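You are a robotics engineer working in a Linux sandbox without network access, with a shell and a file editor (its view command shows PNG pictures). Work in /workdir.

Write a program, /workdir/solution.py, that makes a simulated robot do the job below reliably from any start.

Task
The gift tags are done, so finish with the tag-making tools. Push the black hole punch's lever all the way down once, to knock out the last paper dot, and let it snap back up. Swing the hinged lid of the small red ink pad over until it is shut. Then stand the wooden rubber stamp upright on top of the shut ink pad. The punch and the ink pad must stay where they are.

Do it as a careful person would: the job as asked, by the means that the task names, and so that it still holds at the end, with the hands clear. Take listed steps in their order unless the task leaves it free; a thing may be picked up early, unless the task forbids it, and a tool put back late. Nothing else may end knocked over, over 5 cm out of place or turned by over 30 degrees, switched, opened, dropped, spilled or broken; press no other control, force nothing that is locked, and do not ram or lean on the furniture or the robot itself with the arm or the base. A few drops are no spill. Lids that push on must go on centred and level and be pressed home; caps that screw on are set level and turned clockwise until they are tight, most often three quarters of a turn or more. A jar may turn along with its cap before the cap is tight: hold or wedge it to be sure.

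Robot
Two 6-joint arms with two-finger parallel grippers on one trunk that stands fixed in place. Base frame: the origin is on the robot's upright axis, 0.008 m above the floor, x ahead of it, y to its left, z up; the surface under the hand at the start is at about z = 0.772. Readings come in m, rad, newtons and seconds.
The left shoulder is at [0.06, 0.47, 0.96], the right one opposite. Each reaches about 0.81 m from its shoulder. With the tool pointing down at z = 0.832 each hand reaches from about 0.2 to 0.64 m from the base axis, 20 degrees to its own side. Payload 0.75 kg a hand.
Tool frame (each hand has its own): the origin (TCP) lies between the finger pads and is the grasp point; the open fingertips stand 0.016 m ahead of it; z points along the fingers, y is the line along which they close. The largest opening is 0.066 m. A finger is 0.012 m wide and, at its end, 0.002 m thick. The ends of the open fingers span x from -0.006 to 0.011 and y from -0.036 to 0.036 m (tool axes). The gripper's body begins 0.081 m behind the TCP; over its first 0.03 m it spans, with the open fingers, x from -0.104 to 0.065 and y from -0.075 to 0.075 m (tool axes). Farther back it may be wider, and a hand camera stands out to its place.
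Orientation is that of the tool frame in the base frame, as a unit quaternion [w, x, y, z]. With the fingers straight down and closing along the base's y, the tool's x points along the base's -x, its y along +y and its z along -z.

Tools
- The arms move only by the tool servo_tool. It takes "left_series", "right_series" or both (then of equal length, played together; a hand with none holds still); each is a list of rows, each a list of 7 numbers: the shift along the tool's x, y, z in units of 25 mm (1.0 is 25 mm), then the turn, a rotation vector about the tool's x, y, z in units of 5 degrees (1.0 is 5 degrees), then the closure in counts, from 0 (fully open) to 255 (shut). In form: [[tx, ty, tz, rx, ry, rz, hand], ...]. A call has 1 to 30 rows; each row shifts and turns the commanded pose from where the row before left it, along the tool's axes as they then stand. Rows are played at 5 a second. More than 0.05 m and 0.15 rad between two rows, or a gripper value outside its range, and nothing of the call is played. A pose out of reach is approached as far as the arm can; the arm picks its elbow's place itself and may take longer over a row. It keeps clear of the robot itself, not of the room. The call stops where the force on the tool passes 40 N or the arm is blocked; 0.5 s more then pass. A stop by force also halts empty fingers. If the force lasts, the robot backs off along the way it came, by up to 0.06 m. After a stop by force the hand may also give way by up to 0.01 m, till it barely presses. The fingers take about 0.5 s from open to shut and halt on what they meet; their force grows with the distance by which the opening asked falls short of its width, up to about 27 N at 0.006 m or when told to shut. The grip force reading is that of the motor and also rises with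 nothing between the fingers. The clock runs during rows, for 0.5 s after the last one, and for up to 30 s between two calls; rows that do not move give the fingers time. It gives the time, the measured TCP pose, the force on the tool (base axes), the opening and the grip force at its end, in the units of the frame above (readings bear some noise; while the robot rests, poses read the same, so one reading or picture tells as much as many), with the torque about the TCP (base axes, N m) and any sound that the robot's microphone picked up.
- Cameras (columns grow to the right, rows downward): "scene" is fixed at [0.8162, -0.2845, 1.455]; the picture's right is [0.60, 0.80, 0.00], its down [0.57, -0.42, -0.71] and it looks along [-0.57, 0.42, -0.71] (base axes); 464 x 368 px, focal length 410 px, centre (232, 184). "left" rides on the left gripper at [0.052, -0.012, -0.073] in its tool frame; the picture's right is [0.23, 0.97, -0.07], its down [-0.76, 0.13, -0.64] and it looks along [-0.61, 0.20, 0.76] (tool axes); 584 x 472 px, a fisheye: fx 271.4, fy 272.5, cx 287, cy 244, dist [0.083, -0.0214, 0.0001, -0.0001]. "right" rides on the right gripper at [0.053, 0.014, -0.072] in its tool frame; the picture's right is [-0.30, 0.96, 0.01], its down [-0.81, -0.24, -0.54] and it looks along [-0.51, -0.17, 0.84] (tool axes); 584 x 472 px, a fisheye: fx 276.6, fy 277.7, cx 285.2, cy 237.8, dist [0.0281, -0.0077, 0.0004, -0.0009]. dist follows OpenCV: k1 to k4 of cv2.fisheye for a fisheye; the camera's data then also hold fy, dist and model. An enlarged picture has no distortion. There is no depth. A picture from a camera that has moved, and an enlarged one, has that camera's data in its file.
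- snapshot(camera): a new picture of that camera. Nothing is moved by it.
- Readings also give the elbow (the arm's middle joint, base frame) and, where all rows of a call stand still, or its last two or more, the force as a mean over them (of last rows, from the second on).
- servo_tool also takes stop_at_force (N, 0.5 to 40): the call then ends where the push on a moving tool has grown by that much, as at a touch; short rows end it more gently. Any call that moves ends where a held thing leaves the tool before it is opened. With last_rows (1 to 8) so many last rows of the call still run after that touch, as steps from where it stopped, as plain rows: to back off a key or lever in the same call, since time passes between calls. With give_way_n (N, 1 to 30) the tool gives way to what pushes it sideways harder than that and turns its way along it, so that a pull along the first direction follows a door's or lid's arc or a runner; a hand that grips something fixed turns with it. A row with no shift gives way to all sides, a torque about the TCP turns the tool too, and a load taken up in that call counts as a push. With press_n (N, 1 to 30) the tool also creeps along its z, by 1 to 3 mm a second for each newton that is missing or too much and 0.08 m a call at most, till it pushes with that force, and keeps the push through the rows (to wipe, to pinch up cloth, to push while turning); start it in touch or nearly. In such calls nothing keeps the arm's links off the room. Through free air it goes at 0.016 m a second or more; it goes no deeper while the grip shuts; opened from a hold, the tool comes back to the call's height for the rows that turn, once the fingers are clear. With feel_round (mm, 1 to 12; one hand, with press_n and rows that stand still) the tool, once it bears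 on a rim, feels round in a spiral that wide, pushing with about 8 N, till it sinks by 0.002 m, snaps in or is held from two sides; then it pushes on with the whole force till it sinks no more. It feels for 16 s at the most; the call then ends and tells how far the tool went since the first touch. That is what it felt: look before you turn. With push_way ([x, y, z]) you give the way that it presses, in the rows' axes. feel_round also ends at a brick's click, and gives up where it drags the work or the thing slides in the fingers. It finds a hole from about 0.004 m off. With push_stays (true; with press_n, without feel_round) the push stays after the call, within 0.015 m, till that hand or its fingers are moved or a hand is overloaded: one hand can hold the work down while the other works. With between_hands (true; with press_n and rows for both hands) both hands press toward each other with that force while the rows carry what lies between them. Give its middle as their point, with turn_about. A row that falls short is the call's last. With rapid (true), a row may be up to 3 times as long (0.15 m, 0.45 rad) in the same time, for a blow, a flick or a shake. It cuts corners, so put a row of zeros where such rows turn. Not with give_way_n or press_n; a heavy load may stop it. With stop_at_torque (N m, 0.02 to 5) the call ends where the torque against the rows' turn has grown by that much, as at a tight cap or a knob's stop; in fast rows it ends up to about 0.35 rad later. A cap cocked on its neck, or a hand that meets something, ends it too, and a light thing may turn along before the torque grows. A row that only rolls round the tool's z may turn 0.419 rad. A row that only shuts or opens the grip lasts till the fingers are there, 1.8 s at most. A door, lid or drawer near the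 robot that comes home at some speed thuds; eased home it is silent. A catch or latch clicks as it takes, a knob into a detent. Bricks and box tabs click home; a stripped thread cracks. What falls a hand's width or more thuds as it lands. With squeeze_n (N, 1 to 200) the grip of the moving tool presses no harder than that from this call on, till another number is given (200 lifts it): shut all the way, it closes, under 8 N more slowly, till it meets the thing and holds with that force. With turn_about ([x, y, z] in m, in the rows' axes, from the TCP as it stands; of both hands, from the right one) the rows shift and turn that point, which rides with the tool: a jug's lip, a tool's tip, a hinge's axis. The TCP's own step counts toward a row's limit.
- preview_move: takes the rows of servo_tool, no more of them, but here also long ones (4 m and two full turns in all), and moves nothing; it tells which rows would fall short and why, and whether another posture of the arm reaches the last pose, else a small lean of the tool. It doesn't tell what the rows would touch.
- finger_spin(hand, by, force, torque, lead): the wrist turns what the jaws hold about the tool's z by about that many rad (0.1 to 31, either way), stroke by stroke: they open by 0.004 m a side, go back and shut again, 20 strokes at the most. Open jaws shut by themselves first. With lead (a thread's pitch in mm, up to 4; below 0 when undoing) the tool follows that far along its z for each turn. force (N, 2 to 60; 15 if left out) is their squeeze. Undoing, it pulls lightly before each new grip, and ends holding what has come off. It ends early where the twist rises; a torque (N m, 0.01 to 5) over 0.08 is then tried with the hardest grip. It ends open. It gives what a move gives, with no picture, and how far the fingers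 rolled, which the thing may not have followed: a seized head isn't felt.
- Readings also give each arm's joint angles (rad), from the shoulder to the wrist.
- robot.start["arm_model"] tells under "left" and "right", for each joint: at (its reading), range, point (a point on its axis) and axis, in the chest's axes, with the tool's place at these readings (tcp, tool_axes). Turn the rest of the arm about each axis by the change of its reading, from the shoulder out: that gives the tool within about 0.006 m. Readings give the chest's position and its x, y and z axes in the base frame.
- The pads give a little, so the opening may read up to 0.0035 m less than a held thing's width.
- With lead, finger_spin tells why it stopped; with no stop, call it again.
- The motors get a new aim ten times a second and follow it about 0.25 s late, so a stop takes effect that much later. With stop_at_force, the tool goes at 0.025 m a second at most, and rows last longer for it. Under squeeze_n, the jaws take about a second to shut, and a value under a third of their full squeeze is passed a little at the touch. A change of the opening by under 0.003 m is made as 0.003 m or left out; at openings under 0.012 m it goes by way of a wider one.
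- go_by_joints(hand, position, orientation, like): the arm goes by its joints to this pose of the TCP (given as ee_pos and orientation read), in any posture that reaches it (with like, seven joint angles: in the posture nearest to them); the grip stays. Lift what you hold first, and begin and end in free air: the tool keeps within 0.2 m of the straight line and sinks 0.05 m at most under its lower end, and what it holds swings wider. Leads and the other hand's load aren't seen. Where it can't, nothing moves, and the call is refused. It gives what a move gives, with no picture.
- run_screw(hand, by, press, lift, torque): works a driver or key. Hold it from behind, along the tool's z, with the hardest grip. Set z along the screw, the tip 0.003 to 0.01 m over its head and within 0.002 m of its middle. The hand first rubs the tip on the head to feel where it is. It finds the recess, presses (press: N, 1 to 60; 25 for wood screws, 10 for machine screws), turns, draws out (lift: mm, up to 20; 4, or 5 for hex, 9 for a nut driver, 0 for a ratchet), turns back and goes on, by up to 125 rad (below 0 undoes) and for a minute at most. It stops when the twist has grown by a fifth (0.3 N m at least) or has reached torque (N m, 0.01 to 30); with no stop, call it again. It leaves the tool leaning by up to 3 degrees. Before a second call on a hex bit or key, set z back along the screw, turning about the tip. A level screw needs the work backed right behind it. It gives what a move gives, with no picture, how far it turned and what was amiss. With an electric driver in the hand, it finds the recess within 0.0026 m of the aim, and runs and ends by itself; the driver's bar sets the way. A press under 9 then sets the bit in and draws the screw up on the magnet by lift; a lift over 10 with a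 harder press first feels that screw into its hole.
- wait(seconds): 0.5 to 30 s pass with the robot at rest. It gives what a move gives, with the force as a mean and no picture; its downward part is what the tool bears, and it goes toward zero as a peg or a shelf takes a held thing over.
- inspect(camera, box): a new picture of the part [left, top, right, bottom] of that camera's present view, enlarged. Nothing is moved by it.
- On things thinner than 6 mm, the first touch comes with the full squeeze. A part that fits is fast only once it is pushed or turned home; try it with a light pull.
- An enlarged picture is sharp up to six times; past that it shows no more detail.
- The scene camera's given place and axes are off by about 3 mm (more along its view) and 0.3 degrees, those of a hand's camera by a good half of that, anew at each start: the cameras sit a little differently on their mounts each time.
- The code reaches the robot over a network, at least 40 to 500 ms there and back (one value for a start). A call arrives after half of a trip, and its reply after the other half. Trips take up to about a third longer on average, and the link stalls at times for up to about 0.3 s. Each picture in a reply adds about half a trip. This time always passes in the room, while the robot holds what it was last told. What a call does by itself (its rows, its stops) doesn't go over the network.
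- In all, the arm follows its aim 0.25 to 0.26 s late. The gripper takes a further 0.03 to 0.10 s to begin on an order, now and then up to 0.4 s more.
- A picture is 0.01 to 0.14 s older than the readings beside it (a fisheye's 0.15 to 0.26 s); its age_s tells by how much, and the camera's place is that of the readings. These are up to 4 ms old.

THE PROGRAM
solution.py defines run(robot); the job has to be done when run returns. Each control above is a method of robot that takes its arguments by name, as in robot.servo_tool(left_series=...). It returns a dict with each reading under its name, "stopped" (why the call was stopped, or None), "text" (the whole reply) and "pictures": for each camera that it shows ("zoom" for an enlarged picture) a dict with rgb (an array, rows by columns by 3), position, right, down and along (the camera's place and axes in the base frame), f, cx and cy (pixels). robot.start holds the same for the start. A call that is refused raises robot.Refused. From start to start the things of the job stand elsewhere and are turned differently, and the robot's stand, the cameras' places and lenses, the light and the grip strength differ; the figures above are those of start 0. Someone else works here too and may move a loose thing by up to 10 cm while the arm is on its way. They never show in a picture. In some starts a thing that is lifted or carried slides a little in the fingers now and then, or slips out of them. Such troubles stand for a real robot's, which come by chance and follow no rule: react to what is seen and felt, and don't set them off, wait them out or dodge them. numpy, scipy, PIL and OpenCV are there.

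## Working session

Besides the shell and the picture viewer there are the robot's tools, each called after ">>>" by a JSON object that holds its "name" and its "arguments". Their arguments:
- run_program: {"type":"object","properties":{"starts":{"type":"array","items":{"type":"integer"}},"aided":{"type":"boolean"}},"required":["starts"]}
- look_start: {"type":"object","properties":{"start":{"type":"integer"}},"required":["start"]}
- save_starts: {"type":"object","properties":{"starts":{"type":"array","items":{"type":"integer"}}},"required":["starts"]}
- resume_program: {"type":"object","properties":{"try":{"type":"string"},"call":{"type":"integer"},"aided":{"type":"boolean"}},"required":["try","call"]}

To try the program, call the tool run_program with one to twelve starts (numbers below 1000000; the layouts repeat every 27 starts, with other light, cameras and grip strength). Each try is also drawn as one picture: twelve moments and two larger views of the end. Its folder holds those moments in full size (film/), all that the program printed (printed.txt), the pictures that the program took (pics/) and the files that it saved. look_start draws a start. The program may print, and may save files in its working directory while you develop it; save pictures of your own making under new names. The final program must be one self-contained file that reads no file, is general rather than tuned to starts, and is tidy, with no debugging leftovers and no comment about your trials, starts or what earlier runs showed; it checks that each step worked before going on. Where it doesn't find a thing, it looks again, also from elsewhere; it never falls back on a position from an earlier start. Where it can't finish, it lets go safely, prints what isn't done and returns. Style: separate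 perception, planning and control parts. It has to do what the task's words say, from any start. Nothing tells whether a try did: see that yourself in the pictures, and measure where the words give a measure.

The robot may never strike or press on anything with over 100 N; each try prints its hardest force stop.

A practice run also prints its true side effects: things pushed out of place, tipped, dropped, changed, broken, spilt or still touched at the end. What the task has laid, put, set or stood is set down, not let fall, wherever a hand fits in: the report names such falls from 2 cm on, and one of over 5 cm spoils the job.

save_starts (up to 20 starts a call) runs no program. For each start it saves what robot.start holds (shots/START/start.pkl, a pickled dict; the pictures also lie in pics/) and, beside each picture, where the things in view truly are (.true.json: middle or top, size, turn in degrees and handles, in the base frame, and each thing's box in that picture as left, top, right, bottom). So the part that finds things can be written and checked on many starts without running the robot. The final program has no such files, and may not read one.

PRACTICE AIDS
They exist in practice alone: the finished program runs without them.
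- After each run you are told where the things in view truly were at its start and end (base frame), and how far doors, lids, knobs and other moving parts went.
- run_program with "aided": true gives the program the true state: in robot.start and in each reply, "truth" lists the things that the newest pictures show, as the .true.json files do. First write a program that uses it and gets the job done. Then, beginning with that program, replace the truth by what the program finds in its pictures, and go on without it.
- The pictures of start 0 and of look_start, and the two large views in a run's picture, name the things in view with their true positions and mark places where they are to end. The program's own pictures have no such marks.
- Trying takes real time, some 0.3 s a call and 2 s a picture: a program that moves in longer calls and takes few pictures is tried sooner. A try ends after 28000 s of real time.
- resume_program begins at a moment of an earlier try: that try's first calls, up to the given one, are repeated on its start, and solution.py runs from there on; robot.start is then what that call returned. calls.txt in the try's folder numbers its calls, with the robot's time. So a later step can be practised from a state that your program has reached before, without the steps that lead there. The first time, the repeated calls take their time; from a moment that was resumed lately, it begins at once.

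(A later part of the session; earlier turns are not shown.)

View /workdir/runs/046_start35/film.png

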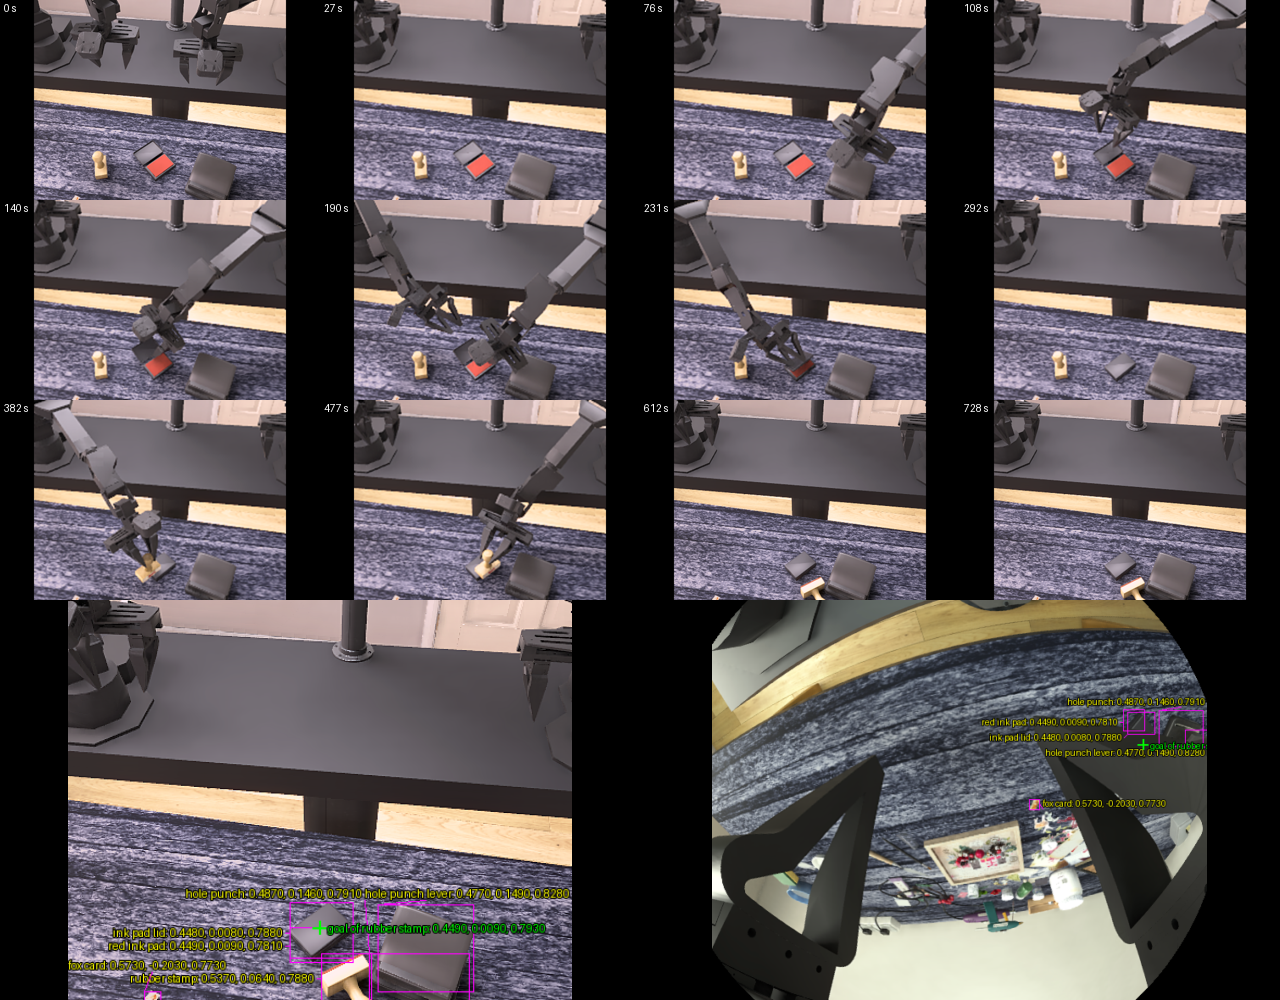

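```bash
cd /workdir && cat src/30_plan.py
```

```text
# ======================================================================================
# Planning
# ======================================================================================

@lru_cache(maxsize=8)
def hand_points(opening):
    """Points on the hand in tool axes, and which of them belong to the fingers."""
    points = np.vstack([edge_points(solid, 0.012) for solid in hand_solids(opening)])
    return points, points[:, 2] > -0.06


@lru_cache(maxsize=4)
def finger_end(sign, opening):
    """Points on the end of one finger, in tool axes."""
    return edge_points(finger_solid(sign, opening)[:8], 0.001)


class Room:
    """What a hand has to keep clear of: the table, the robot's stand, the clutter at
    the table's back, and the given solids."""

    def __init__(self, height, solids=()):
        self.height = height
        fixed = [PLATFORM, block((0.70, 1.2), (-1, 1), (0, 1.6))]
        self.bodies = [(solid.min(axis=0), solid.max(axis=0), np.unique(ConvexHull(solid).equations.round(5), axis=0))
                       for solid in [*fixed, *solids]]

    def gap(self, points):
        """The least distance of these points from the solids, up to 0.04 m."""
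        least = 0.04
        for low, high, faces in self.bodies:
            near = points[np.all((points > low - least) & (points < high + least), axis=1)]
            if len(near):
                least = min(least, (near @ faces[:, :3].T + faces[:, 3]).max(axis=1).min())
        return least

    def hand_gap(self, pose, opening):
        """The same for a hand, of which only the fingers may come down to the table."""
        own, fingers = hand_points(round(opening, 3))
        points = carry(pose, own)
        return min(self.gap(points), points[~fingers, 2].min() - self.height)


def route(start, goal, pose_of, room, opening):
    """Postures that lead from one posture to another, rising or drawing back from what is in the way."""
    def gap(joints):
        pose = pose_of(joints)
        return min(room.hand_gap(pose, opening), pose[2, 3] - room.height - 0.045)

    def free(first, second):
        count = int(np.abs(second - first).max() / 0.03) + 2
        return all(gap(joints) >= enough for joints in np.linspace(first, second, count))

    detours = [np.zeros(6)] + [size * np.array([0, -1, bend, 0, 0, 0]) for size in (0.12, 0.25, 0.45) for bend in (0.5, 1.4)]
    for slack in (0.9, 0.5):
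        least = min(0.035, gap(start), gap(goal))
        enough = min(slack * least, least - 0.002)
        outs, ins = ([step for step in detours if free(end, end + step)] for end in (start, goal))
        for out, back in sorted(itertools.product(outs, ins), key=lambda pair: np.abs(pair).sum()):
            if free(start + out, goal + back):
                return [start + out] * bool(out.any()) + [goal + back] * bool(back.any()) + [goal]
    raise Trouble("there is no free way for the arm")


def rest_posture(linkage, scene_picture):
    """A posture drawn back from the table that hides little of it from the scene camera."""
    work = block(np.linspace(0.30, 0.62, 17), np.linspace(-0.32, 0.32, 33), [TABLE_GUESS])

    def left_in_view(joints):
        view = View(scene_picture)
        view.hide(linkage.solids(joints, FULL_OPENING, linkage.pose(joints)))
        return sample(view.shown, view.project(work)[None]).sum()

    places = [(0.25, 0.30), (0.29, 0.39), (0.30, 0.47), (0.18, 0.27)]
    postures = [linkage.solve(frame(tool_axes(0, 0.1), [x, y * linkage.sign, 1.04])) for x, y in places]
    return max((joints for joints in postures if joints is not None), key=left_in_view)


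def viewpoints(linkage, round_number):
    """Postures from which a hand's camera overlooks its half of the table; others each round."""
    shift = [0.025 * (round_number % 3), -0.04 * (round_number % 2), 0.01 * (round_number % 4)]
    spots = [((0.34, 0.10, 0.99), 0.0, 0.2), ((0.49, 0.13, 0.95), -0.7, 0.35), ((0.52, 0.25, 0.97), -1.3, 0.15),
             ((0.41, 0.26, 0.98), -0.2, 0.1)]
    poses = [frame(tool_axes(heading * linkage.sign, lean), np.add(place, shift) * [1, linkage.sign, 1])
             for place, heading, lean in spots]
    return [joints for joints in map(linkage.solve, poses) if joints is not None]


@dataclass
class Move:
    """One way to do a step: `path` gives the tool's poses for the thing as it lies."""

    arm: object
    path: object
    merit: float


def reachable(linkage, poses):
    joints = None
    for pose in poses:
        before, joints = joints, linkage.solve(pose, joints)
        if joints is None or joints[4] < 0.25 or (before is not None and np.abs(joints - before).max() > 1.2):
            return False
    return True


def ranked(moves, thing, rooms, opening):
    """The moves that are in reach and have room, the best first; tight and far ones lose merit.
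    `rooms` holds one room for the whole path, or one for each of its poses."""
    waiting, rated = sorted(moves, key=lambda move: move.merit), []
    while waiting or rated:
        if rated and (not waiting or rated[-1].merit >= waiting[-1].merit):
            move = rated.pop()
            if reachable(move.arm.linkage, move.path(thing)):
                yield move
            continue
        move = waiting.pop()
        poses, gap = move.path(thing), 0.02
        stretch = max(map(move.arm.linkage.stretch, poses))
        for pose, room in zip(poses, itertools.cycle(rooms)):
            gap = min(gap, room.hand_gap(pose, opening)) if gap > 0 and stretch < Linkage.REACH else 0.0
        if gap > 0:
            strain = 3 * (1 - gap / 0.02) ** 2 + 3 * max(1 - gap / 0.005, 0) + (max(stretch - 0.535, 0) / 0.04) ** 2
            rated.append(replace(move, merit=move.merit - strain))
            rated.sort(key=lambda move: move.merit)


def press_path(axes, punch):
    """Shut fingers: high over the lever's handle, just over it, and with the lever down."""
    top, bottom = punch.handle(0.0), punch.handle(punch.FULL_SWING)
    bottom[:2] += 0.3 * (top - bottom)[:2]
    return [tool_at(axes, fingertip(1, 0.0), place) for place in (top + 0.06 * UP, top + 0.008 * UP, bottom)]


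def press_moves(arms, punch):
    for arm, lean, roll in itertools.product(arms, np.arange(6) * 0.12, (0.0, 0.7, -0.7)):
        axes = tool_axes(bearing(punch.place - arm.linkage.shoulder), lean, roll)
        yield Move(arm, partial(press_path, axes), -2 * lean - 0.1 * abs(roll))


def pinch_grip(along, axes):
    """In the pad's axes: the tool across the flat lid, with just the thin end of one finger in
    the gap at the hinge. Also how far the other finger reaches below the lid's rim."""
    grip = tool_at(axes, fingertip(1, 0.0), [along, (Pad.LID_START + Pad.LID_END) / 2, 0.0])
    own = np.vstack([finger_end(sign, Pad.LID_END - Pad.LID_START) for sign in (1, -1)])
    _, y, z = carry(grip, own).T
    inner, thick = y < grip[1, 3], own[:, 2] < 0.012
    rise = Pad.CASE[:, 2].max() - z[inner & thick].min()
    return shifted(grip, rise * UP), Pad.PIVOT[2] - rise - z[~inner].min()


def pinch_path(grip, swing, pad):
    """Fingers ajar: high over the lid, just over it, at the gap, and down in it; then
    round the hinge with the lid between them, half way and the whole swing; out and away."""
    height = Pad.PIVOT[2] - carry(grip, SHUT_TIP)[:, 2].min()
    poses = [shifted(grip, [0, y, z]) for y, z in ((0.001, 0.06), (0.001, height + 0.006), (0.001, height - 0.002), (0.002, 0.0))]
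    poses += [hinged(pad.PIVOT, share * swing) @ grip for share in (0.5, 1.0)]
    poses += [shifted(poses[-1], lift * UP - back * poses[-1][:3, 2]) for lift, back in ((0.003, 0.01), (0.025, 0.03))]
    return [pad.pose @ pose for pose in poses]


def pinch_moves(arms, swing):
    leans = np.radians(np.arange(-50, 51, 5))
    ways = itertools.product((0.0, 0.014, -0.014, 0.028, -0.028), (0.0, np.pi), leans, (-0.1, -0.05, 0.0))
    for along, heading, lean, tilt in ways:
        grip, overlap = pinch_grip(along, turn([tilt, 0, 0]) @ tool_axes(heading, lean))
        merit = -1.5 * abs(lean) - 10 * abs(along) - 8 * (tilt + 0.1) - 500 * max(0.006 - overlap, 0.0)
        if overlap > 0.0025:
            yield from (Move(arm, partial(pinch_path, grip, swing), merit) for arm in arms)


def rock_path(pose, angle, _):
    """The tool tipped across its fingers' width, about their ends."""
    return [pose, pose @ tool_at(turn([0, angle, 0]), fingertip(1, 0.0), fingertip(1, 0.0))]


LID_STATIONS = np.radians([15, 30, 45, 62, 80, 95, 109, 121, 134, 149, 164, 177])
BESIDE, DOWN, UNDER, FREED, TIPPED, LEANING, HOME = 2, 3, 4, 7, 11, 13, 16


def lid_swing_at(station):
    return LID_STATIONS[station - UNDER - 1]


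def lid_path(edge, inward, skew, lean, finger, pad):
    """One open finger, leaning like a ramp. It comes from above to BESIDE the lid's edge, goes
    DOWN and UNDER it, and round the hinge till the lid is FREED, TIPPED, LEANING and HOME."""
    axes = pad.pose[:3, :3] @ tool_axes(inward + skew, lean, -finger * np.pi / 2)

    def pose(depth, swing, height=None):
        """The fingertip so deep behind the lid; without a height, the finger touches the lid's back."""
        lid = pad.pose @ hinged(pad.PIVOT, swing)
        tool = tool_at(axes, fingertip(finger, FULL_OPENING), carry(lid, edge + depth * level(inward)))
        if height is None:
            x, y, z = carry(inverse(lid) @ tool, finger_end(finger, FULL_OPENING)).T
            height = pad.LID_GAP - z[(np.abs(x) < pad.LID_SIDE) & (y < pad.LID_END)].max(initial=0.0)
        return shifted(tool, height * lid[:3, 2])

    below = 0.0025 - min(0.02 * np.sin(pad.swing), 0.009)
    bite = (pad.LID_GAP - 0.0025) * np.tan(lean + FINGER_TAPER) + 0.0035
    poses = [shifted(pose(-0.008, pad.swing, below), lift * UP) for lift in (0.07, 0.035, 0.008, 0.0)]
    poses.append(pose(bite, pad.swing, below))
    poses += [pose(np.interp(swing, [0.15, 0.85], [bite, 0.013]), swing) for swing in np.maximum(LID_STATIONS, pad.swing)]
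    return poses + [shifted(poses[-1], 0.07 * UP)]


def lid_moves(arm, pad):
    edges = [([x, pad.LID_END, 0], -np.pi / 2, -4 * abs(x)) for x in (0.0, 0.022, -0.022)]
    edges += [([side * pad.LID_SIDE, y, 0], (1 + side) * np.pi / 2, 70 * (y - 0.08))
              for side in (1, -1) for y in (0.074, 0.069, 0.063)]
    ways = itertools.product(edges, np.radians([0, 15, -15, 30, -30, 45, -45]), np.radians([58, 51, 44, 36]), (1, -1))
    for (edge, inward, merit), skew, lean, finger in ways:
        yield Move(arm, partial(lid_path, np.array(edge), inward, skew, lean, finger), merit + 4 * (lean - 1.0) - skew ** 2)


def hold_path(heading, lean, roll, pad):
    """Shut fingers: from above onto the pad near its hinge; then over to its front, onto that, and away."""
    axes = pad.pose[:3, :3] @ tool_axes(heading, lean, roll)
    heights = SHUT_TIP @ axes[2]
    tip = SHUT_TIP[heights < heights.min() + 0.001].mean(axis=0)
    spots = [(0.0, 0.015), (np.clip(-0.05 * np.cos(heading), -0.026, 0.026), -0.016)]
    rear, front = (tool_at(axes, tip, pad.point([x, y, pad.FELT[:, 2].max()])) for x, y in spots)
    if not pad.caught:
        rear = front
    away = 0.02 * UP - 0.05 * axes[:, 2]
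    return [shifted(rear, away), shifted(rear, 0.008 * UP), rear, shifted(front, 0.008 * UP), front, shifted(front, away - 0.01 * UP)]


def hold_moves(arm, pad):
    ahead = bearing((pad.place - arm.linkage.shoulder) @ pad.pose[:3, :3])
    ways = itertools.product(np.radians(np.arange(-80, 81, 20)), np.radians([20, 32, 42, 52]), np.arange(-3, 5) * np.pi / 4)
    for skew, lean, roll in ways:
        yield Move(arm, partial(hold_path, ahead + skew, lean, roll), -1.5 * (lean - 0.35) - 0.2 * skew ** 2 - 0.1 * abs(roll))


def lid_merit(lift, hold, release):
    """The later the holding hand can let go, the better."""
    return lift.merit + (hold.merit - 1.5 * (LEANING - release) ** 2 if hold else 0.0)


def swept_lid(pad, first, last):
    swings = np.maximum(np.linspace(first, last, 5), pad.swing)
    return [np.vstack([replace(pad, swing=swing).solids()[-1] for swing in swings])]


def swept_hand(poses, opening=FULL_OPENING):
    return [np.vstack([carry(pose, solid) for pose in poses]) for solid in hand_solids(opening)]


def pick_path(grip, stamp):
    """Open fingers: drawn back from the knob, near it and round it. The grip is given in the stamp's axes."""
    pose = stamp.pose @ grip
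    return [shifted(pose, share * (0.02 * UP - 0.045 * pose[:3, 2])) for share in (1.0, 0.5, 0.0)]


def pick_moves(arms, stamp):
    grasp_point = np.array([0.002, 0.0, 0.005 if stamp.tilt > 0.5 else 0.0])
    ways = itertools.product(np.radians(np.arange(0, 360, 15)), np.radians([5, 20, 35, 48, 60, 72, 84]), (0.0, np.pi))
    for heading, lean, roll in ways:
        grip = tool_at(tool_axes(heading, lean, roll), grasp_point, stamp.size * stamp.KNOB)
        if abs((stamp.pose @ grip)[2, 1]) < 0.15:
            yield from (Move(arm, partial(pick_path, grip), -lean - 0.1 * roll) for arm in arms)


def carry_path(hand, goal, stamp):
    """The hand with the stamp in it: lifted a little, across, down at the goal, and away."""
    down = goal @ inverse(stamp.pose) @ hand
    height = max(down[2, 3] + 0.014, hand[2, 3] + 0.02)
    lifted, over = (shifted(pose, (height - pose[2, 3]) * UP) for pose in (hand, down))
    across = [nudged(lifted, share * twist_between(lifted, over)) for share in np.linspace(0, 1, 8)]
    return across + [down, shifted(down, 0.02 * UP - 0.045 * down[:3, 2])]


def goals_on(pad):
    """Ways for the stamp to stand on the shut pad; lengthwise is best."""
    return [(frame(pad.pose[:3, :3] @ turn(yaw * UP), pad.point(pad.TOP)), -3 * np.sin(yaw) ** 2)
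            for yaw in np.radians(np.arange(0, 360, 15))]


class Planner:
    """Chooses the moves for the things as they lie. Each plan is a tuple that begins
    with its first move, or None where there is no way."""

    def __init__(self, arms, things, table):
        self.arms, self.table = arms, table
        self.punch, self.pad, self.stamp = things[Punch], things[Pad], things[Stamp]

    def room(self, things, solids=()):
        return Room(self.table.height, [*solids, *(solid for thing in things for solid in thing.solids())])

    def press(self):
        moves = ranked(press_moves(self.arms, self.punch), self.punch, [self.room([self.pad, self.stamp])], 0.0)
        return next(zip(moves), None)

    def pinch(self, mind_stamp=True):
        """The move with which one hand turns the flat lid out of its catch, and how far it swings the lid."""
        room = self.room([self.punch] + [self.stamp] * mind_stamp)
        plans = [(replace(move, merit=move.merit + merit), swing) for swing, merit in ((0.38, 0.0), (0.26, -1.0))
                 for move in itertools.islice(ranked(pinch_moves(self.arms, swing), self.pad, [room], AJAR_OPENING), 1)]
        return max(plans, key=lambda plan: plan[0].merit, default=None)

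    def rocking(self, arm, pose):
        """The farthest poses to which the hand can rock from this one, either way."""
        room = self.room([self.punch, self.stamp])
        ways = [[Move(arm, partial(rock_path, pose, sign * angle), 40 * angle) for angle in (0.08, 0.16, 0.24)]
                for sign in (1, -1)]
        return [move.path(self.pad)[-1] for moves in ways
                for move in itertools.islice(ranked(moves, self.pad, [room], AJAR_OPENING), 1)]

    def lid(self, mind_stamp=True, swing=None):
        """The move that swings the lid, the move with which the other hand holds the pad, and the
        place in the first one's path at which that hand lets go. A tipped lid needs no holding."""
        pad, others = replace(self.pad, swing=swing or self.pad.swing), [self.punch] + [self.stamp] * mind_stamp

        def clear_of(holds, things, early, late):
            return ranked(holds, pad, [self.room(things, early)] * 3 + [self.room(things, late)] * 3, 0.0)

        best, top = None, -np.inf
        for lifter, holder in (self.arms, self.arms[::-1]):
            lifts = list(itertools.islice(ranked(lid_moves(lifter, pad), pad, [self.room(others)], FULL_OPENING), 40))
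            if lifts and pad.swing > lid_swing_at(TIPPED):
                best, top = max((best, top), ((lifts[0], None, UNDER), lifts[0].merit), key=lambda pair: pair[1])
                continue
            for release in range(LEANING, TIPPED - 1, -1) if lifts else ():
                holds = list(clear_of(hold_moves(holder, pad), others, swept_lid(pad, 0.0, 0.9),
                                      swept_lid(pad, 0.8, lid_swing_at(release) + 0.07)))
                for lift in lifts:
                    if not holds or lid_merit(lift, holds[0], release) < top + 0.3:
                        break
                    poses = lift.path(pad)
                    hold = next(clear_of(holds, [], swept_hand(poses[:FREED + 1]), swept_hand(poses[FREED:release + 1])), None)
                    if hold and lid_merit(lift, hold, release) > top:
                        best, top = (lift, hold, release), lid_merit(lift, hold, release)
        return best

    def carry_stamp(self, stamp, goals):
        """The move that picks the stamp up, and the best of the (pose, merit) goals to which it can be taken."""
        room = self.room([self.punch, self.pad])
        body = np.vstack([edge_points(stamp.PARTS[0], 0.008), stamp.KNOB])
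        best, top = None, -np.inf
        for pick in ranked(pick_moves(self.arms, stamp), stamp, [room], FULL_OPENING):
            if pick.merit < top + 0.1:
                break
            hand = pick.path(stamp)[-1]
            moves = [Move(pick.arm, partial(carry_path, hand, goal), pick.merit + merit - 0.1 * turn_between(stamp.pose, goal))
                     for goal, merit in goals]
            for move in ranked([move for move in moves if move.merit > top], stamp, [room], FULL_OPENING):
                carried = [pose @ inverse(hand) @ stamp.pose for pose in move.path(stamp)]
                if move.merit > top and min(room.gap(carry(pose, body)) for pose in carried[1:-2]) > 0.003:
                    best, top = (pick, carried[-2]), move.merit
                    break
        return best

    def stamp_to_pad(self):
        return self.carry_stamp(self.stamp, goals_on(self.pad)) or self.stamp_to_free_spot()

    def stamp_to_free_spot(self, taken=()):
        """The stamp set down clear of the taken solids, where a new grip can bring it to the pad."""
        room, girth = self.room([self.punch, self.pad], taken), lathed((0.01, 0.0), (0.01, 0.035), (0.04, 0.01), (0.075, 0.015))
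        spots = [spot for spot in self.table.bare_spots() if spot[0] < 0.5 and room.gap(spot + girth) > 0.03]
        spots.sort(key=lambda spot: np.linalg.norm(spot - self.stamp.place) + 1.5 * abs(spot[1]))
        ways = self.stamp.ways_to_lie(self.table.height)[1:3 if self.stamp.tilt > 0.5 else 2]
        for spot, way, yaw in itertools.product(spots[:6:2], ways, np.arange(8) * np.pi / 4):
            there = way.changed([*(spot - way.point(way.MIDDLE))[:2], 0, 0, 0, yaw, 0, 0])
            plan = self.carry_stamp(self.stamp, [(there.pose, 0.0)])
            if plan and self.carry_stamp(there, goals_on(self.pad)):
                return plan
        return None

    def lid_work(self, mind_stamp):
        """All the moves that shut the lid, and their merit together."""
        pinch, swing = (self.pad.caught and self.pinch(mind_stamp)) or (None, None)
        plan = self.lid(mind_stamp, swing)
        if not plan:
            return [], -np.inf
        merit = lid_merit(*plan) + (pinch.merit if pinch else -12.0 * self.pad.caught)
        return [move for move in (pinch, *plan[:2]) if move], merit

    def stamp_aside(self):
        """The stamp put out of the way, if it cramps the hands at the lid."""
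        _, cramped = self.lid_work(mind_stamp=True)
        if cramped > -7.0:
            return None
        moves, free = self.lid_work(mind_stamp=False)
        if not free > cramped + 2.0:
            return None
        return self.stamp_to_free_spot([solid for move in moves for solid in swept_hand(move.path(self.pad))])
```

```bash
cd /workdir && cat dev/lib.py dev/mk.sh dev/dbg.py dev/rec.py dev/an32.py; ls runs/046_start35
```

```text
import glob,pickle,sys,time,json
for f in sorted(glob.glob('/workdir/src/*.py')): exec(compile(open(f).read(),f,'exec'))
np.set_printoptions(precision=2,suppress=True,linewidth=190)
def load(run): return pickle.load(open(f'/workdir/runs/{run}/log.pkl','rb'))
class FakeRobot:
    def __init__(s,start): s.start=start
def truth(st):
    T={}
    for c in ['scene','left','right']:
        for t in json.load(open(f'/workdir/shots/{st}/pics/000_{c}.true.json'))['things']: T[t['name']]=t
    return T
def tile(ims,cols,size=None,out='/workdir/v/a.png'):
    ims=[cv2.resize(i,size or ims[0].shape[1::-1],interpolation=cv2.INTER_AREA) for i in ims]
    ims=[i if i.ndim==3 else np.dstack([i]*3) for i in ims]
    while len(ims)%cols: ims.append(ims[0]*0)
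    cv2.imwrite(out,np.vstack([np.hstack(ims[i:i+cols]) for i in range(0,len(ims),cols)])[:,:,::-1])
def crop(e,th,cue=None,n=200,zoom=1.4,extra=()):
    v=getattr(e,'view',e); P=[v.project(s) for s in th.solids()]
    A=np.vstack(P);c=(A.max(0)+A.min(0))/2;S=n/(np.ptp(A,axis=0).max()*zoom)
    src=v.rgb if cue is None else np.dstack([(getattr(e,cue)*127+128).astype(np.uint8)]*3)
    im=cv2.warpAffine(src,np.c_[np.eye(2)*S,n/2-c*S],(n,n),flags=cv2.INTER_CUBIC)
    for q in P: cv2.polylines(im,[cv2.convexHull(np.round((q-c)*S+n/2).astype(np.int32))],True,(0,255,0),1)
    for q in extra: cv2.polylines(im,[cv2.convexHull(np.round((v.project(q)-c)*S+n/2).astype(np.int32))],True,(255,255,0),1)
    return im
def true_things(st):
    T=truth(st); z=T['rubber stamp']['foot_top_z'][0]; out={}
    for kind,tn in((Punch,'hole punch'),(Pad,'red ink pad'),(Stamp,'rubber stamp')):
        t=T.get(tn,{'centre':[.482,.23],'yaw':-39}); out[kind]=kind(frame(turn(np.radians(t['yaw'])*UP),[*t['centre'][:2],z]))
    return z,out
def arms_of(st):
    start=pickle.load(open(f'/workdir/shots/{st}/start.pkl','rb')); return [Arm(FakeRobot(start),s) for s in SIDES]
class Replay:
    class Refused(Exception): pass
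    def __init__(s,run): s.L=[l for l in load(run) if l[0]!='note']; s.start=s.L[0][2]; s.i=0
    def __getattr__(s,name):
        def call(**k):
            s.i+=1
            if s.i>=len(s.L) or s.L[s.i][0]!=name: raise StopIteration(f'replay diverged at {s.i}')
            r=s.L[s.i][2]
            if 'refused' in r: raise s.Refused(r['refused'])
            return r
        return call
def sub(p,*pairs):
    s=open(p).read()
    for a,b in pairs:
        assert s.count(a)==1,(p,a,s.count(a)); s=s.replace(a,b)
    open(p,'w').write(s)
class Walk:
    """Walks a log's pictures, whatever program made it."""
    Refused=Exception
    def __init__(s,run):
        s.A=load(run); s.start=s.A[0][2]; s.k=0; s.i=0; s.job=Job(s); s.eyes=s.job.eyes; s.notes=[]
    def snapshot(s,**k): return s.cur
    inspect=snapshot
    def events(s):
        for l in s.A[1:]:
            if l[0]=='note': s.notes.append(l[1]); yield 'note',l[1]; continue
            s.i+=1; s.cur=l[2]
            if 'left_ee_pos' in l[2]:
                for a in s.job.arms: a.take(l[2])
                yield 'move',l
            elif l[0]=='snapshot': yield 'shot',s.eyes.shoot(s.job.arms[l[1]['camera']=='right'])
            elif l[0]=='inspect': yield 'zoom',View(l[2]['pictures']['zoom'])
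    def survey(s):
        s.ev=s.events(); shots=[]; tiles=[]
        for k,v in s.ev:
            if k=='shot': shots.append(v)
            elif k=='zoom': tiles.append(v)
            elif tiles: break
        return s.eyes.take_in(s.eyes.levelled(stitched(s.start['pictures']['scene'],tiles,3)),shots)
    def looks(s):
        """(arm, evidence) for each later hand shot with its close-ups"""
        shot=None; z=[]
        for k,v in s.ev:
            if k=='zoom': z.append(s.eyes.levelled(v))
            elif k=='shot': shot=v; z=[]; s.eyes.fix(*v); s.hand=s.eyes.hand_pose(v[1]); s.opening=v[1].opening
            elif k=='move' and shot:
                if 0<len(z)<=2: yield shot[1],s.eyes.weigh([shot[0]]+z[:1])+[Evidence(v,s.eyes.table) for v in z[1:]]
                shot=None
cd /workdir; cat src/[0-5]*.py "$@" dev/rec.py > solution.py

def _wrap(cls, name, fn):
    old = getattr(cls, name)
    def new(self, *a, **k):
        r = old(self, *a, **k); fn(self, r, *a, **k); return r
    setattr(cls, name, new)
_wrap(Job, 'glide', lambda j, r, arm, poses, *a, **k: note('glide', arm.side, poses[-1], j.eyes.hand_pose(arm), arm.push))
_wrap(Job, 'approach', lambda j, r, kind, plan: note('plan', kind.NAME, [(m.arm.side, round(m.merit, 2), m.path.args) if isinstance(m, Move) else m for m in r], {k.NAME: (t.pose, t.size, t.swing) for k, t in j.things.items()}))
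_wrap(Arm, 'follow', lambda a, r, *x, **k: note('follow', a.side, a.shortfall(), a.push))
_wrap(Eyes, 'fix', lambda e, r, v, arm, q: note('fix', arm.side, len(r[0]) if r else 0))
for _n in ('survey', 'press_lever', 'pinch_lid', 'swing_lid', 'shut_lid', 'move_stamp'):
    _wrap(Job, _n, lambda j, r, *a, _n=_n: note('done', _n, {k.NAME: (t.pose, t.size, t.swing) for k, t in j.things.items()}))
_wrap(Job, 'last_look', lambda j, r, arm, kind: note('last', kind.NAME[-5:], round(r.distance_from(j.things[kind]) * 1000, 1)))
_wrap(Planner, 'rocking', lambda *a: print('ROCK'))


import pickle as _pickle, time as _time, traceback as _tb
_LOG = []
def note(*a):
    _LOG.append(('note', a, None))
class _Rec:
    def __init__(s, robot):
        s._r = robot; s.start = robot.start; s.Refused = robot.Refused
        _LOG.append(('start', {}, robot.start))
    def __getattr__(s, name):
        f = getattr(s._r, name)
        def call(**k):
            try: r = f(**k)
            except s.Refused as e:
                _LOG.append((name, k, {'refused': str(e)})); raise
            _LOG.append((name, k, r)); return r
        return call
_run = run
def run(robot):
    try: _run(_Rec(robot))
    finally: _pickle.dump(_LOG, open('log.pkl', 'wb'))
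import sys; sys.path.insert(0,'/workdir/dev')
from lib import *
ims=[]; out=[]
for run in sys.argv[1:]:
    w=Walk(run); w.survey(); seen=0
    for arm,ev in w.looks():
        plans=[n for n in w.notes if n[0]=='plan' and n[1]=='rubber stamp']
        if len(plans)>seen:
            seen=len(plans); s=Stamp(plans[-1][-1]['rubber stamp'][0]); print(run,w.i,np.degrees(s.tilt).round(),likeness(s,ev[:2]))
            out.append((run,w.i,s,ev[:2]))
            if s.tilt>0.3: ims+=[crop(e,s,c,240,1.6) for e in ev[:2] for c in (None,'wood')]
tile(ims,4); pickle.dump(out,open('/tmp/lying.pkl','wb'))
calls.txt
film
film.png
log.pkl
pics
printed.txt
solution.py
```

```bash
cd /workdir && cat src/00_geometry.py src/10_robot.py src/50_arm.py
```

```text
"""Press the hole punch, shut the ink pad, and stand the rubber stamp on it.

The scene camera gives a map of the table's grain. Every picture of a hand camera
is matched against that map, which tells where the hand truly is. The things are
found by fitting simple solids to the pictures, moves are planned in joint space
round those solids, and each step is checked by camera before the next one.
"""
import itertools
from dataclasses import dataclass, replace
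from functools import cached_property, lru_cache, partial

import cv2
import numpy as np
from scipy.optimize import least_squares
from scipy.spatial import ConvexHull
from scipy.spatial.transform import Rotation

# ======================================================================================
# Geometry
# ======================================================================================

SIDES = {"left": 1.0, "right": -1.0}
UP = np.array([0.0, 0.0, 1.0])
FINGERS_DOWN = np.diag([-1.0, 1.0, -1.0])


class Trouble(Exception):
    """A step cannot go on the way it was planned."""


def turn(vector):
    """The rotation matrix of a rotation vector."""
    return cv2.Rodrigues(np.array(vector, float))[0]


def turn_vector(matrix):
    return Rotation.from_matrix(matrix).as_rotvec()


def frame(rotation, position):
    pose = np.eye(4)
    pose[:3, :3] = rotation
    pose[:3, 3] = position
    return pose


def inverse(pose):
    return frame(pose[:3, :3].T, -pose[:3, :3].T @ pose[:3, 3])


def carry(pose, points):
    """Points given in the axes of a pose, in the axes that the pose is given in."""
    return np.asarray(points) @ pose[:3, :3].T + pose[:3, 3]


def shifted(pose, shift):
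    return frame(pose[:3, :3], pose[:3, 3] + shift)


def nudged(pose, twist):
    """The pose shifted by twist[:3] and turned about its own origin by twist[3:]."""
    return frame(turn(twist[3:]) @ pose[:3, :3], pose[:3, 3] + twist[:3])


def twist_between(first, second):
    return np.r_[second[:3, 3] - first[:3, 3], turn_vector(second[:3, :3] @ first[:3, :3].T)]


def turn_between(first, second):
    return np.linalg.norm(twist_between(first, second)[3:])


def level(angle):
    """The level unit vector at this angle from the base's x."""
    return np.array([np.cos(angle), np.sin(angle), 0.0])


def bearing(vector):
    return np.arctan2(vector[1], vector[0])


def wrapped(angle, period=2 * np.pi):
    return (angle + period / 2) % period - period / 2


def upright(rotation, own_axis):
    """The rotation tipped just so far that one of its own axes points up."""
    axis = rotation @ own_axis
    across = np.cross(axis, UP)
    return turn(across / (np.linalg.norm(across) + 1e-12) * np.arctan2(np.linalg.norm(across), axis[2])) @ rotation


def tool_axes(heading, lean, roll=0.0):
    """Fingers that point down, tipped by lean towards heading and rolled about their length."""
    return turn(heading * UP) @ turn([0, -lean, 0]) @ FINGERS_DOWN @ turn([0, 0, roll])


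def tool_at(axes, own_point, place):
    """The tool pose with these axes that has one of the tool's own points at this place."""
    return frame(axes, place - axes @ own_point)


def block(xs, ys, zs):
    return np.array(list(itertools.product(xs, ys, zs)), float)


def rounded_block(half_width, ys, zs, radius):
    """A block with rounded upright edges."""
    arc = radius * np.array([[0.0, 1.0], [0.3, 0.3], [1.0, 0.0]])
    return np.vstack([block((x - half_width, half_width - x), (ys[0] + y, ys[1] - y), zs) for x, y in arc])


def lathed(*profile):
    """A round solid from pairs of height and radius."""
    return np.array([radius * level(angle) + height * UP
                     for height, radius in profile for angle in np.arange(16) * np.pi / 8])


def hinged(pivot, angle):
    """The motion that turns by this angle about a line along x through the pivot."""
    rotation = turn([angle, 0, 0])
    return frame(rotation, pivot - rotation @ pivot)


def climb(score, start, steps, halvings):
    """Pattern search for the parameters with the highest score."""
    best, steps = np.array(start, float), np.array(steps, float)
    top = score(best)
    for _ in range(halvings + 1):
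        for _ in range(12):
            before = best
            for step in np.diag(steps)[steps > 0]:
                for trial in (best + step, best - step):
                    value = score(trial)
                    if value > top:
                        best, top = trial, value
                        break
            if best is before:
                break
            value = score(2 * best - before)
            if value > top:
                best, top = 2 * best - before, value
        steps = steps / 2
    return best, top


# ======================================================================================
# The robot's build
# ======================================================================================

MOVING_JOINTS = [0, 1, 3, 4, 5, 6]
FULL_OPENING = 0.066
FINGER_TAPER = 0.097
OPEN, AJAR, SHUT = 0, 35, 255
AJAR_OPENING = FULL_OPENING * (1 - AJAR / SHUT)
SHUT_TIP = block((-0.0013, 0.0088), (-0.002, 0.002), [0.016])
TABLE_GUESS = 0.78
PLATFORM = block((-0.25, 0.18), (-0.62, 0.62), (0.70, 0.835))


def fingertip(sign, opening):
    """The middle of one finger's end, in tool axes."""
    return np.array([0.0037, sign * opening / 2, 0.016])


def finger_solid(sign, opening):
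    corners = np.vstack([block((-0.0013, 0.0088), (0.0, 0.0015), [0.016]),
                         block((-0.014, 0.018), (0.0035, 0.020), [-0.020]),
                         block((-0.027, 0.028), (0.007, 0.029), [-0.052]),
                         block((-0.022, 0.022), (0.008, 0.030), [-0.081])])
    return (corners + [0, opening / 2, 0]) * [1, sign, 1]


def hand_solids(opening):
    """Convex parts of a hand in tool axes: fingers, rail, motor, housing, camera, wrist."""
    return [finger_solid(1, opening), finger_solid(-1, opening),
            block((-0.022, 0.030), (-0.076, 0.076), (-0.108, -0.081)),
            block((-0.060, 0.022), (-0.028, 0.028), (-0.142, -0.106)),
            block((-0.106, -0.056), (-0.024, 0.024), (-0.142, -0.093)),
            block((0.020, 0.072), (-0.030, 0.030), (-0.095, -0.064)),
            block((-0.030, 0.030), (-0.030, 0.030), (-0.225, -0.142))]


def edge_points(corners, spacing):
    """Points along the edges of a convex solid."""
    hull = ConvexHull(corners)
    pairs = {tuple(sorted(pair)) for face in hull.simplices
             for pair in itertools.combinations(face, 2)}
    lines = [np.linspace(corners[a], corners[b],
                         int(np.linalg.norm(corners[a] - corners[b]) / spacing) + 2)[1:-1]
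             for a, b in pairs]
    return np.vstack([corners[hull.vertices]] + lines)


class Linkage:
    """The kinematics of one arm, as its motors read them."""

    REACH, LEAST_BEND = 0.592, 0.45

    def __init__(self, start, side):
        model = start["arm_model"][side]
        chest = frame(np.array(start["chest axes"]).T, start["chest position"])
        self.zero = np.array(model["at"])[MOVING_JOINTS]
        self.limits = np.array(model["range"])[MOVING_JOINTS]
        self.points = carry(chest, np.array(model["point"])[MOVING_JOINTS])
        axes = np.array(model["axis"])[MOVING_JOINTS] @ chest[:3, :3].T
        self.axes = axes / np.linalg.norm(axes, axis=1, keepdims=True)
        tool = chest @ frame(np.array(model["tool_axes"]).T, model["tcp"])
        self.tool = frame(turn(turn_vector(tool[:3, :3])), tool[:3, 3])
        self.sign = SIDES[side]
        self.shoulder = self.points[1]
        self.wrist_length = np.linalg.norm(self.tool[:3, 3] - self.points[4])

    def chain(self, joints):
        """The tool's pose, and a point and the direction of each joint's axis."""
        moved, points, axes = np.eye(4), np.empty((6, 3)), np.empty((6, 3))
        for i, angle in enumerate(joints - self.zero):
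            points[i], axes[i] = carry(moved, self.points[i]), moved[:3, :3] @ self.axes[i]
            rotation = turn(self.axes[i] * angle)
            moved = moved @ frame(rotation, self.points[i] - rotation @ self.points[i])
        return moved @ self.tool, points, axes

    def pose(self, joints):
        return self.chain(joints)[0]

    def pose_and_jacobian(self, joints):
        pose, points, axes = self.chain(joints)
        return pose, np.vstack([np.cross(axes, pose[:3, 3] - points).T, axes.T])

    def gravity(self, joints):
        """Roughly the torque of the arm's own weight at each joint, in N m."""
        pose, points, axes = self.chain(joints)
        middles = np.vstack([(points[:5] + points[1:]) / 2, carry(pose, [-0.01, 0, -0.09])])
        weights = -9.81 * np.array([0.0, 0.8, 0.32, 0.41, 0.12, 0.7])
        levers = [weights[i:] @ (middles[i:] - points[i]) for i in range(6)]
        return np.sum(np.cross(levers, UP) * axes, axis=1)

    def stretch(self, pose):
        """How far the wrist is from the shoulder when the tool has this pose."""
        return np.linalg.norm(pose[:3, 3] - self.wrist_length * pose[:3, 2] - self.shoulder)

    def rough_posture(self, pose):
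        """An elbow-up posture from which the exact one for a pose can be sought."""
        heading = bearing(pose[:3, 3] - self.wrist_length * pose[:3, 2] - self.shoulder)
        joints = np.array([-self.sign * heading, 0.5, 1.4, 0.0, 1.1, 0.0])
        rolled = self.pose(joints)[:3, :3].T @ pose[:3, :3]
        joints[5] = -self.sign * np.arctan2(rolled[1, 0] - rolled[0, 1], rolled[0, 0] + rolled[1, 1])
        return joints

    def solve(self, pose, near=None):
        """The joint angles for a pose, or None where the arm cannot take it with ease."""
        if self.stretch(pose) > self.REACH:
            return None
        joints = self.rough_posture(pose) if near is None else np.array(near)
        for _ in range(25):
            now, jacobian = self.pose_and_jacobian(joints)
            error = twist_between(now, pose)
            if np.abs(error).max() < 2e-5:
                inside = np.all(joints > self.limits[:, 0] + 0.07) and np.all(joints < self.limits[:, 1] - 0.07)
                return joints if inside and joints[4] > 0.12 else None
            step = jacobian.T @ np.linalg.solve(jacobian @ jacobian.T + 1e-5 * np.eye(6), error)
            joints = joints + step * min(1.0, 0.5 / np.abs(step).max())
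        return None

    def solids(self, joints, opening, pose):
        """Convex parts that cover the whole arm, with its hand at this pose."""
        points = self.chain(joints)[1]
        girth = block(*[(-0.04, 0.04)] * 3)
        links = [np.vstack([points[a] + girth, points[b] + girth]) for a, b in ((1, 2), (2, 4))]
        return links + [carry(pose, solid) for solid in hand_solids(opening)]


# ======================================================================================
# Control
# ======================================================================================

INCHING, CREEPING, CAREFUL, BRISK = 0.004, 0.02, 0.05, 0.12


class Stopped(Trouble):
    """The robot has ended a move early."""


class Arm:
    """Drives one arm along joint paths, making up for its joints' sag and friction."""

    COMPLIANCE = np.array([0.005, 0.0036, 0.0014, 0.010, 0.007, 0.02])
    FRICTION = np.array([0.003, 0.003, 0.003, 0.002, 0.0035, 0.002])
    FRICTION_UNDER_LOAD = np.array([0.0, 0.0024, 0.001, 0.0, 0.0, 0.0])

    def __init__(self, robot, side):
        self.robot, self.side, self.partner = robot, side, self
        self.linkage = Linkage(robot.start, side)
        self.grip = OPEN
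        self.take(robot.start)
        self.forget_aim()

    def forget_aim(self):
        self.goal, self.aim, self.aim_known, self.push = self.joints, self.joints, False, 0.0
        self.way, self.extra_lead = np.zeros(6), np.zeros((2, 6))

    def report(self, reply):
        """Pass a reply to both arms. A stop makes the robot drop the aims of both."""
        for arm in (self, self.partner):
            arm.take(reply)
            if reply["stopped"]:
                arm.forget_aim()

    def take(self, reply):
        """Keep this arm's readings from a reply."""
        w, x, y, z = reply[f"{self.side}_orientation"]
        self.read_pose = frame(Rotation.from_quat([x, y, z, w]).as_matrix(), reply[f"{self.side}_ee_pos"])
        joints = np.array(reply[f"{self.side}_joint angles"])[MOVING_JOINTS]
        pose, jacobian = self.linkage.pose_and_jacobian(joints)
        self.joints = joints + np.linalg.lstsq(jacobian, twist_between(pose, self.read_pose), rcond=0.005)[0]
        self.opening = reply[f"{self.side}_grip_width"]
        self.force = np.array(reply.get(f"{self.side}_mean force", reply[f"{self.side}_force"]))

    def lead(self, joints, way, push):
        """How far each motor's aim has to lie from its joint to keep it moving this way
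        while the fingers push down with so many newtons."""
        weight = self.linkage.gravity(joints)
        friction = self.FRICTION + self.FRICTION_UNDER_LOAD * np.abs(weight)
        load = weight + push * self.linkage.pose_and_jacobian(joints)[1][2]
        return way * friction - self.COMPLIANCE * load + np.where(way > 0, *self.extra_lead)

    def jump(self, joints):
        """Go through free air by the robot's own joint move, which also settles the aim."""
        aim = joints + self.lead(joints, np.zeros(6), 0.0)
        pose = self.linkage.pose(aim)
        x, y, z, w = Rotation.from_matrix(pose[:3, :3]).as_quat().tolist()
        reply = self.robot.go_by_joints(hand=self.side, position=pose[:3, 3].tolist(), orientation=[w, x, y, z],
                                        like=np.insert(aim, 2, 0.0).tolist())
        self.goal, self.aim, self.aim_known = joints, aim, True
        self.report(reply)

    def rows_between(self, first, second):
        """The rows that take the commanded pose from one motor aim to another."""
        step = inverse(self.linkage.pose(first)) @ self.linkage.pose(second)
        shift, rotation = step[:3, 3], turn_vector(step[:3, :3])
        if np.linalg.norm(shift) > 0.045 or np.linalg.norm(rotation) > 0.135:
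            middle = (first + second) / 2
            return self.rows_between(first, middle) + self.rows_between(middle, second)
        return [(shift / 0.025).tolist() + (np.degrees(rotation) / 5).tolist() + [self.grip]]

    def play(self, aims):
        """Send motor aims, five a second."""
        rows = [row for pair in zip([self.aim] + aims, aims) for row in self.rows_between(*pair)]
        self.aim = aims[-1]
        for first in range(0, len(rows), 30):
            try:
                reply = self.robot.servo_tool(**{f"{self.side}_series": rows[first:first + 30]})
                self.report(reply)
                reason = reply["stopped"] or ("out of reach" if "out of reach" in reply["text"] else None)
            except self.robot.Refused as refusal:
                reason = refusal
            if reason:
                self.forget_aim()
                raise Stopped(f"the {self.side} arm was stopped: {reason}")

    def follow(self, path, pace, push=0.0):
        """Move through these postures at a pace in metres a second and ease to a halt,
        while the downward push changes evenly to the given one."""
        stations = [(self.goal, self.way)]
        for goal in path:
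            twist = twist_between(self.linkage.pose(self.goal), self.linkage.pose(goal))
            step = goal - self.goal
            length = max(np.linalg.norm(twist[:3]), 0.3 * np.linalg.norm(twist[3:]), 0.2 * np.abs(step).max())
            count = int((length + 0.001 * abs(push - self.push) / len(path)) / (0.2 * pace)) + 1
            self.way = np.where(np.abs(step) > 0.001, np.sign(step), self.way)
            stations += [(joints, self.way) for joints in np.linspace(self.goal, goal, count + 1)[1:]]
            self.goal = goal
        pushes, self.push = np.linspace(self.push, push, len(stations)), push
        aims = [joints + self.lead(joints, way, push) for (joints, way), push in zip(stations, pushes)]
        self.play(aims[1:-1] + [aims[-1] + share * (aims[-2] - aims[-1]) for share in (0.4, 0.1, 0.0, 0.0)])

    def settle(self, tolerance):
        """Creep up to the goal, learning what lead the joints lack."""
        for _ in range(4):
            if np.linalg.norm(self.shortfall()) < tolerance:
                return
            lacking = np.clip(self.goal - self.joints, -0.01, 0.01)
            self.extra_lead = np.clip(self.extra_lead + 0.6 * lacking * [self.way > 0, self.way <= 0], -0.02, 0.02)
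            self.way = np.where(np.abs(lacking) > 0.001, np.sign(lacking), self.way)
            self.follow([self.goal], CREEPING)

    def unlearn(self):
        """Drop the lead that was learnt in another posture, or against a thing in the way."""
        self.extra_lead = np.zeros((2, 6))

    def shortfall(self):
        """From where the tool is to where it should be."""
        return self.linkage.pose(self.goal)[:3, 3] - self.read_pose[:3, 3]

    def ease(self):
        """Stop pushing."""
        if self.push:
            self.follow([self.goal], CAREFUL)

    def holds_knob(self):
        return self.grip == SHUT and 0.012 < self.opening < Stamp.KNOB_WIDTH + 0.005

    def holds_lid(self):
        return self.grip == SHUT and abs(self.opening - (Pad.LID_END - Pad.LID_START)) < 0.004

    def set_grip(self, closure):
        if closure != self.grip:
            self.grip = closure
            self.play([self.aim] * 3)
```

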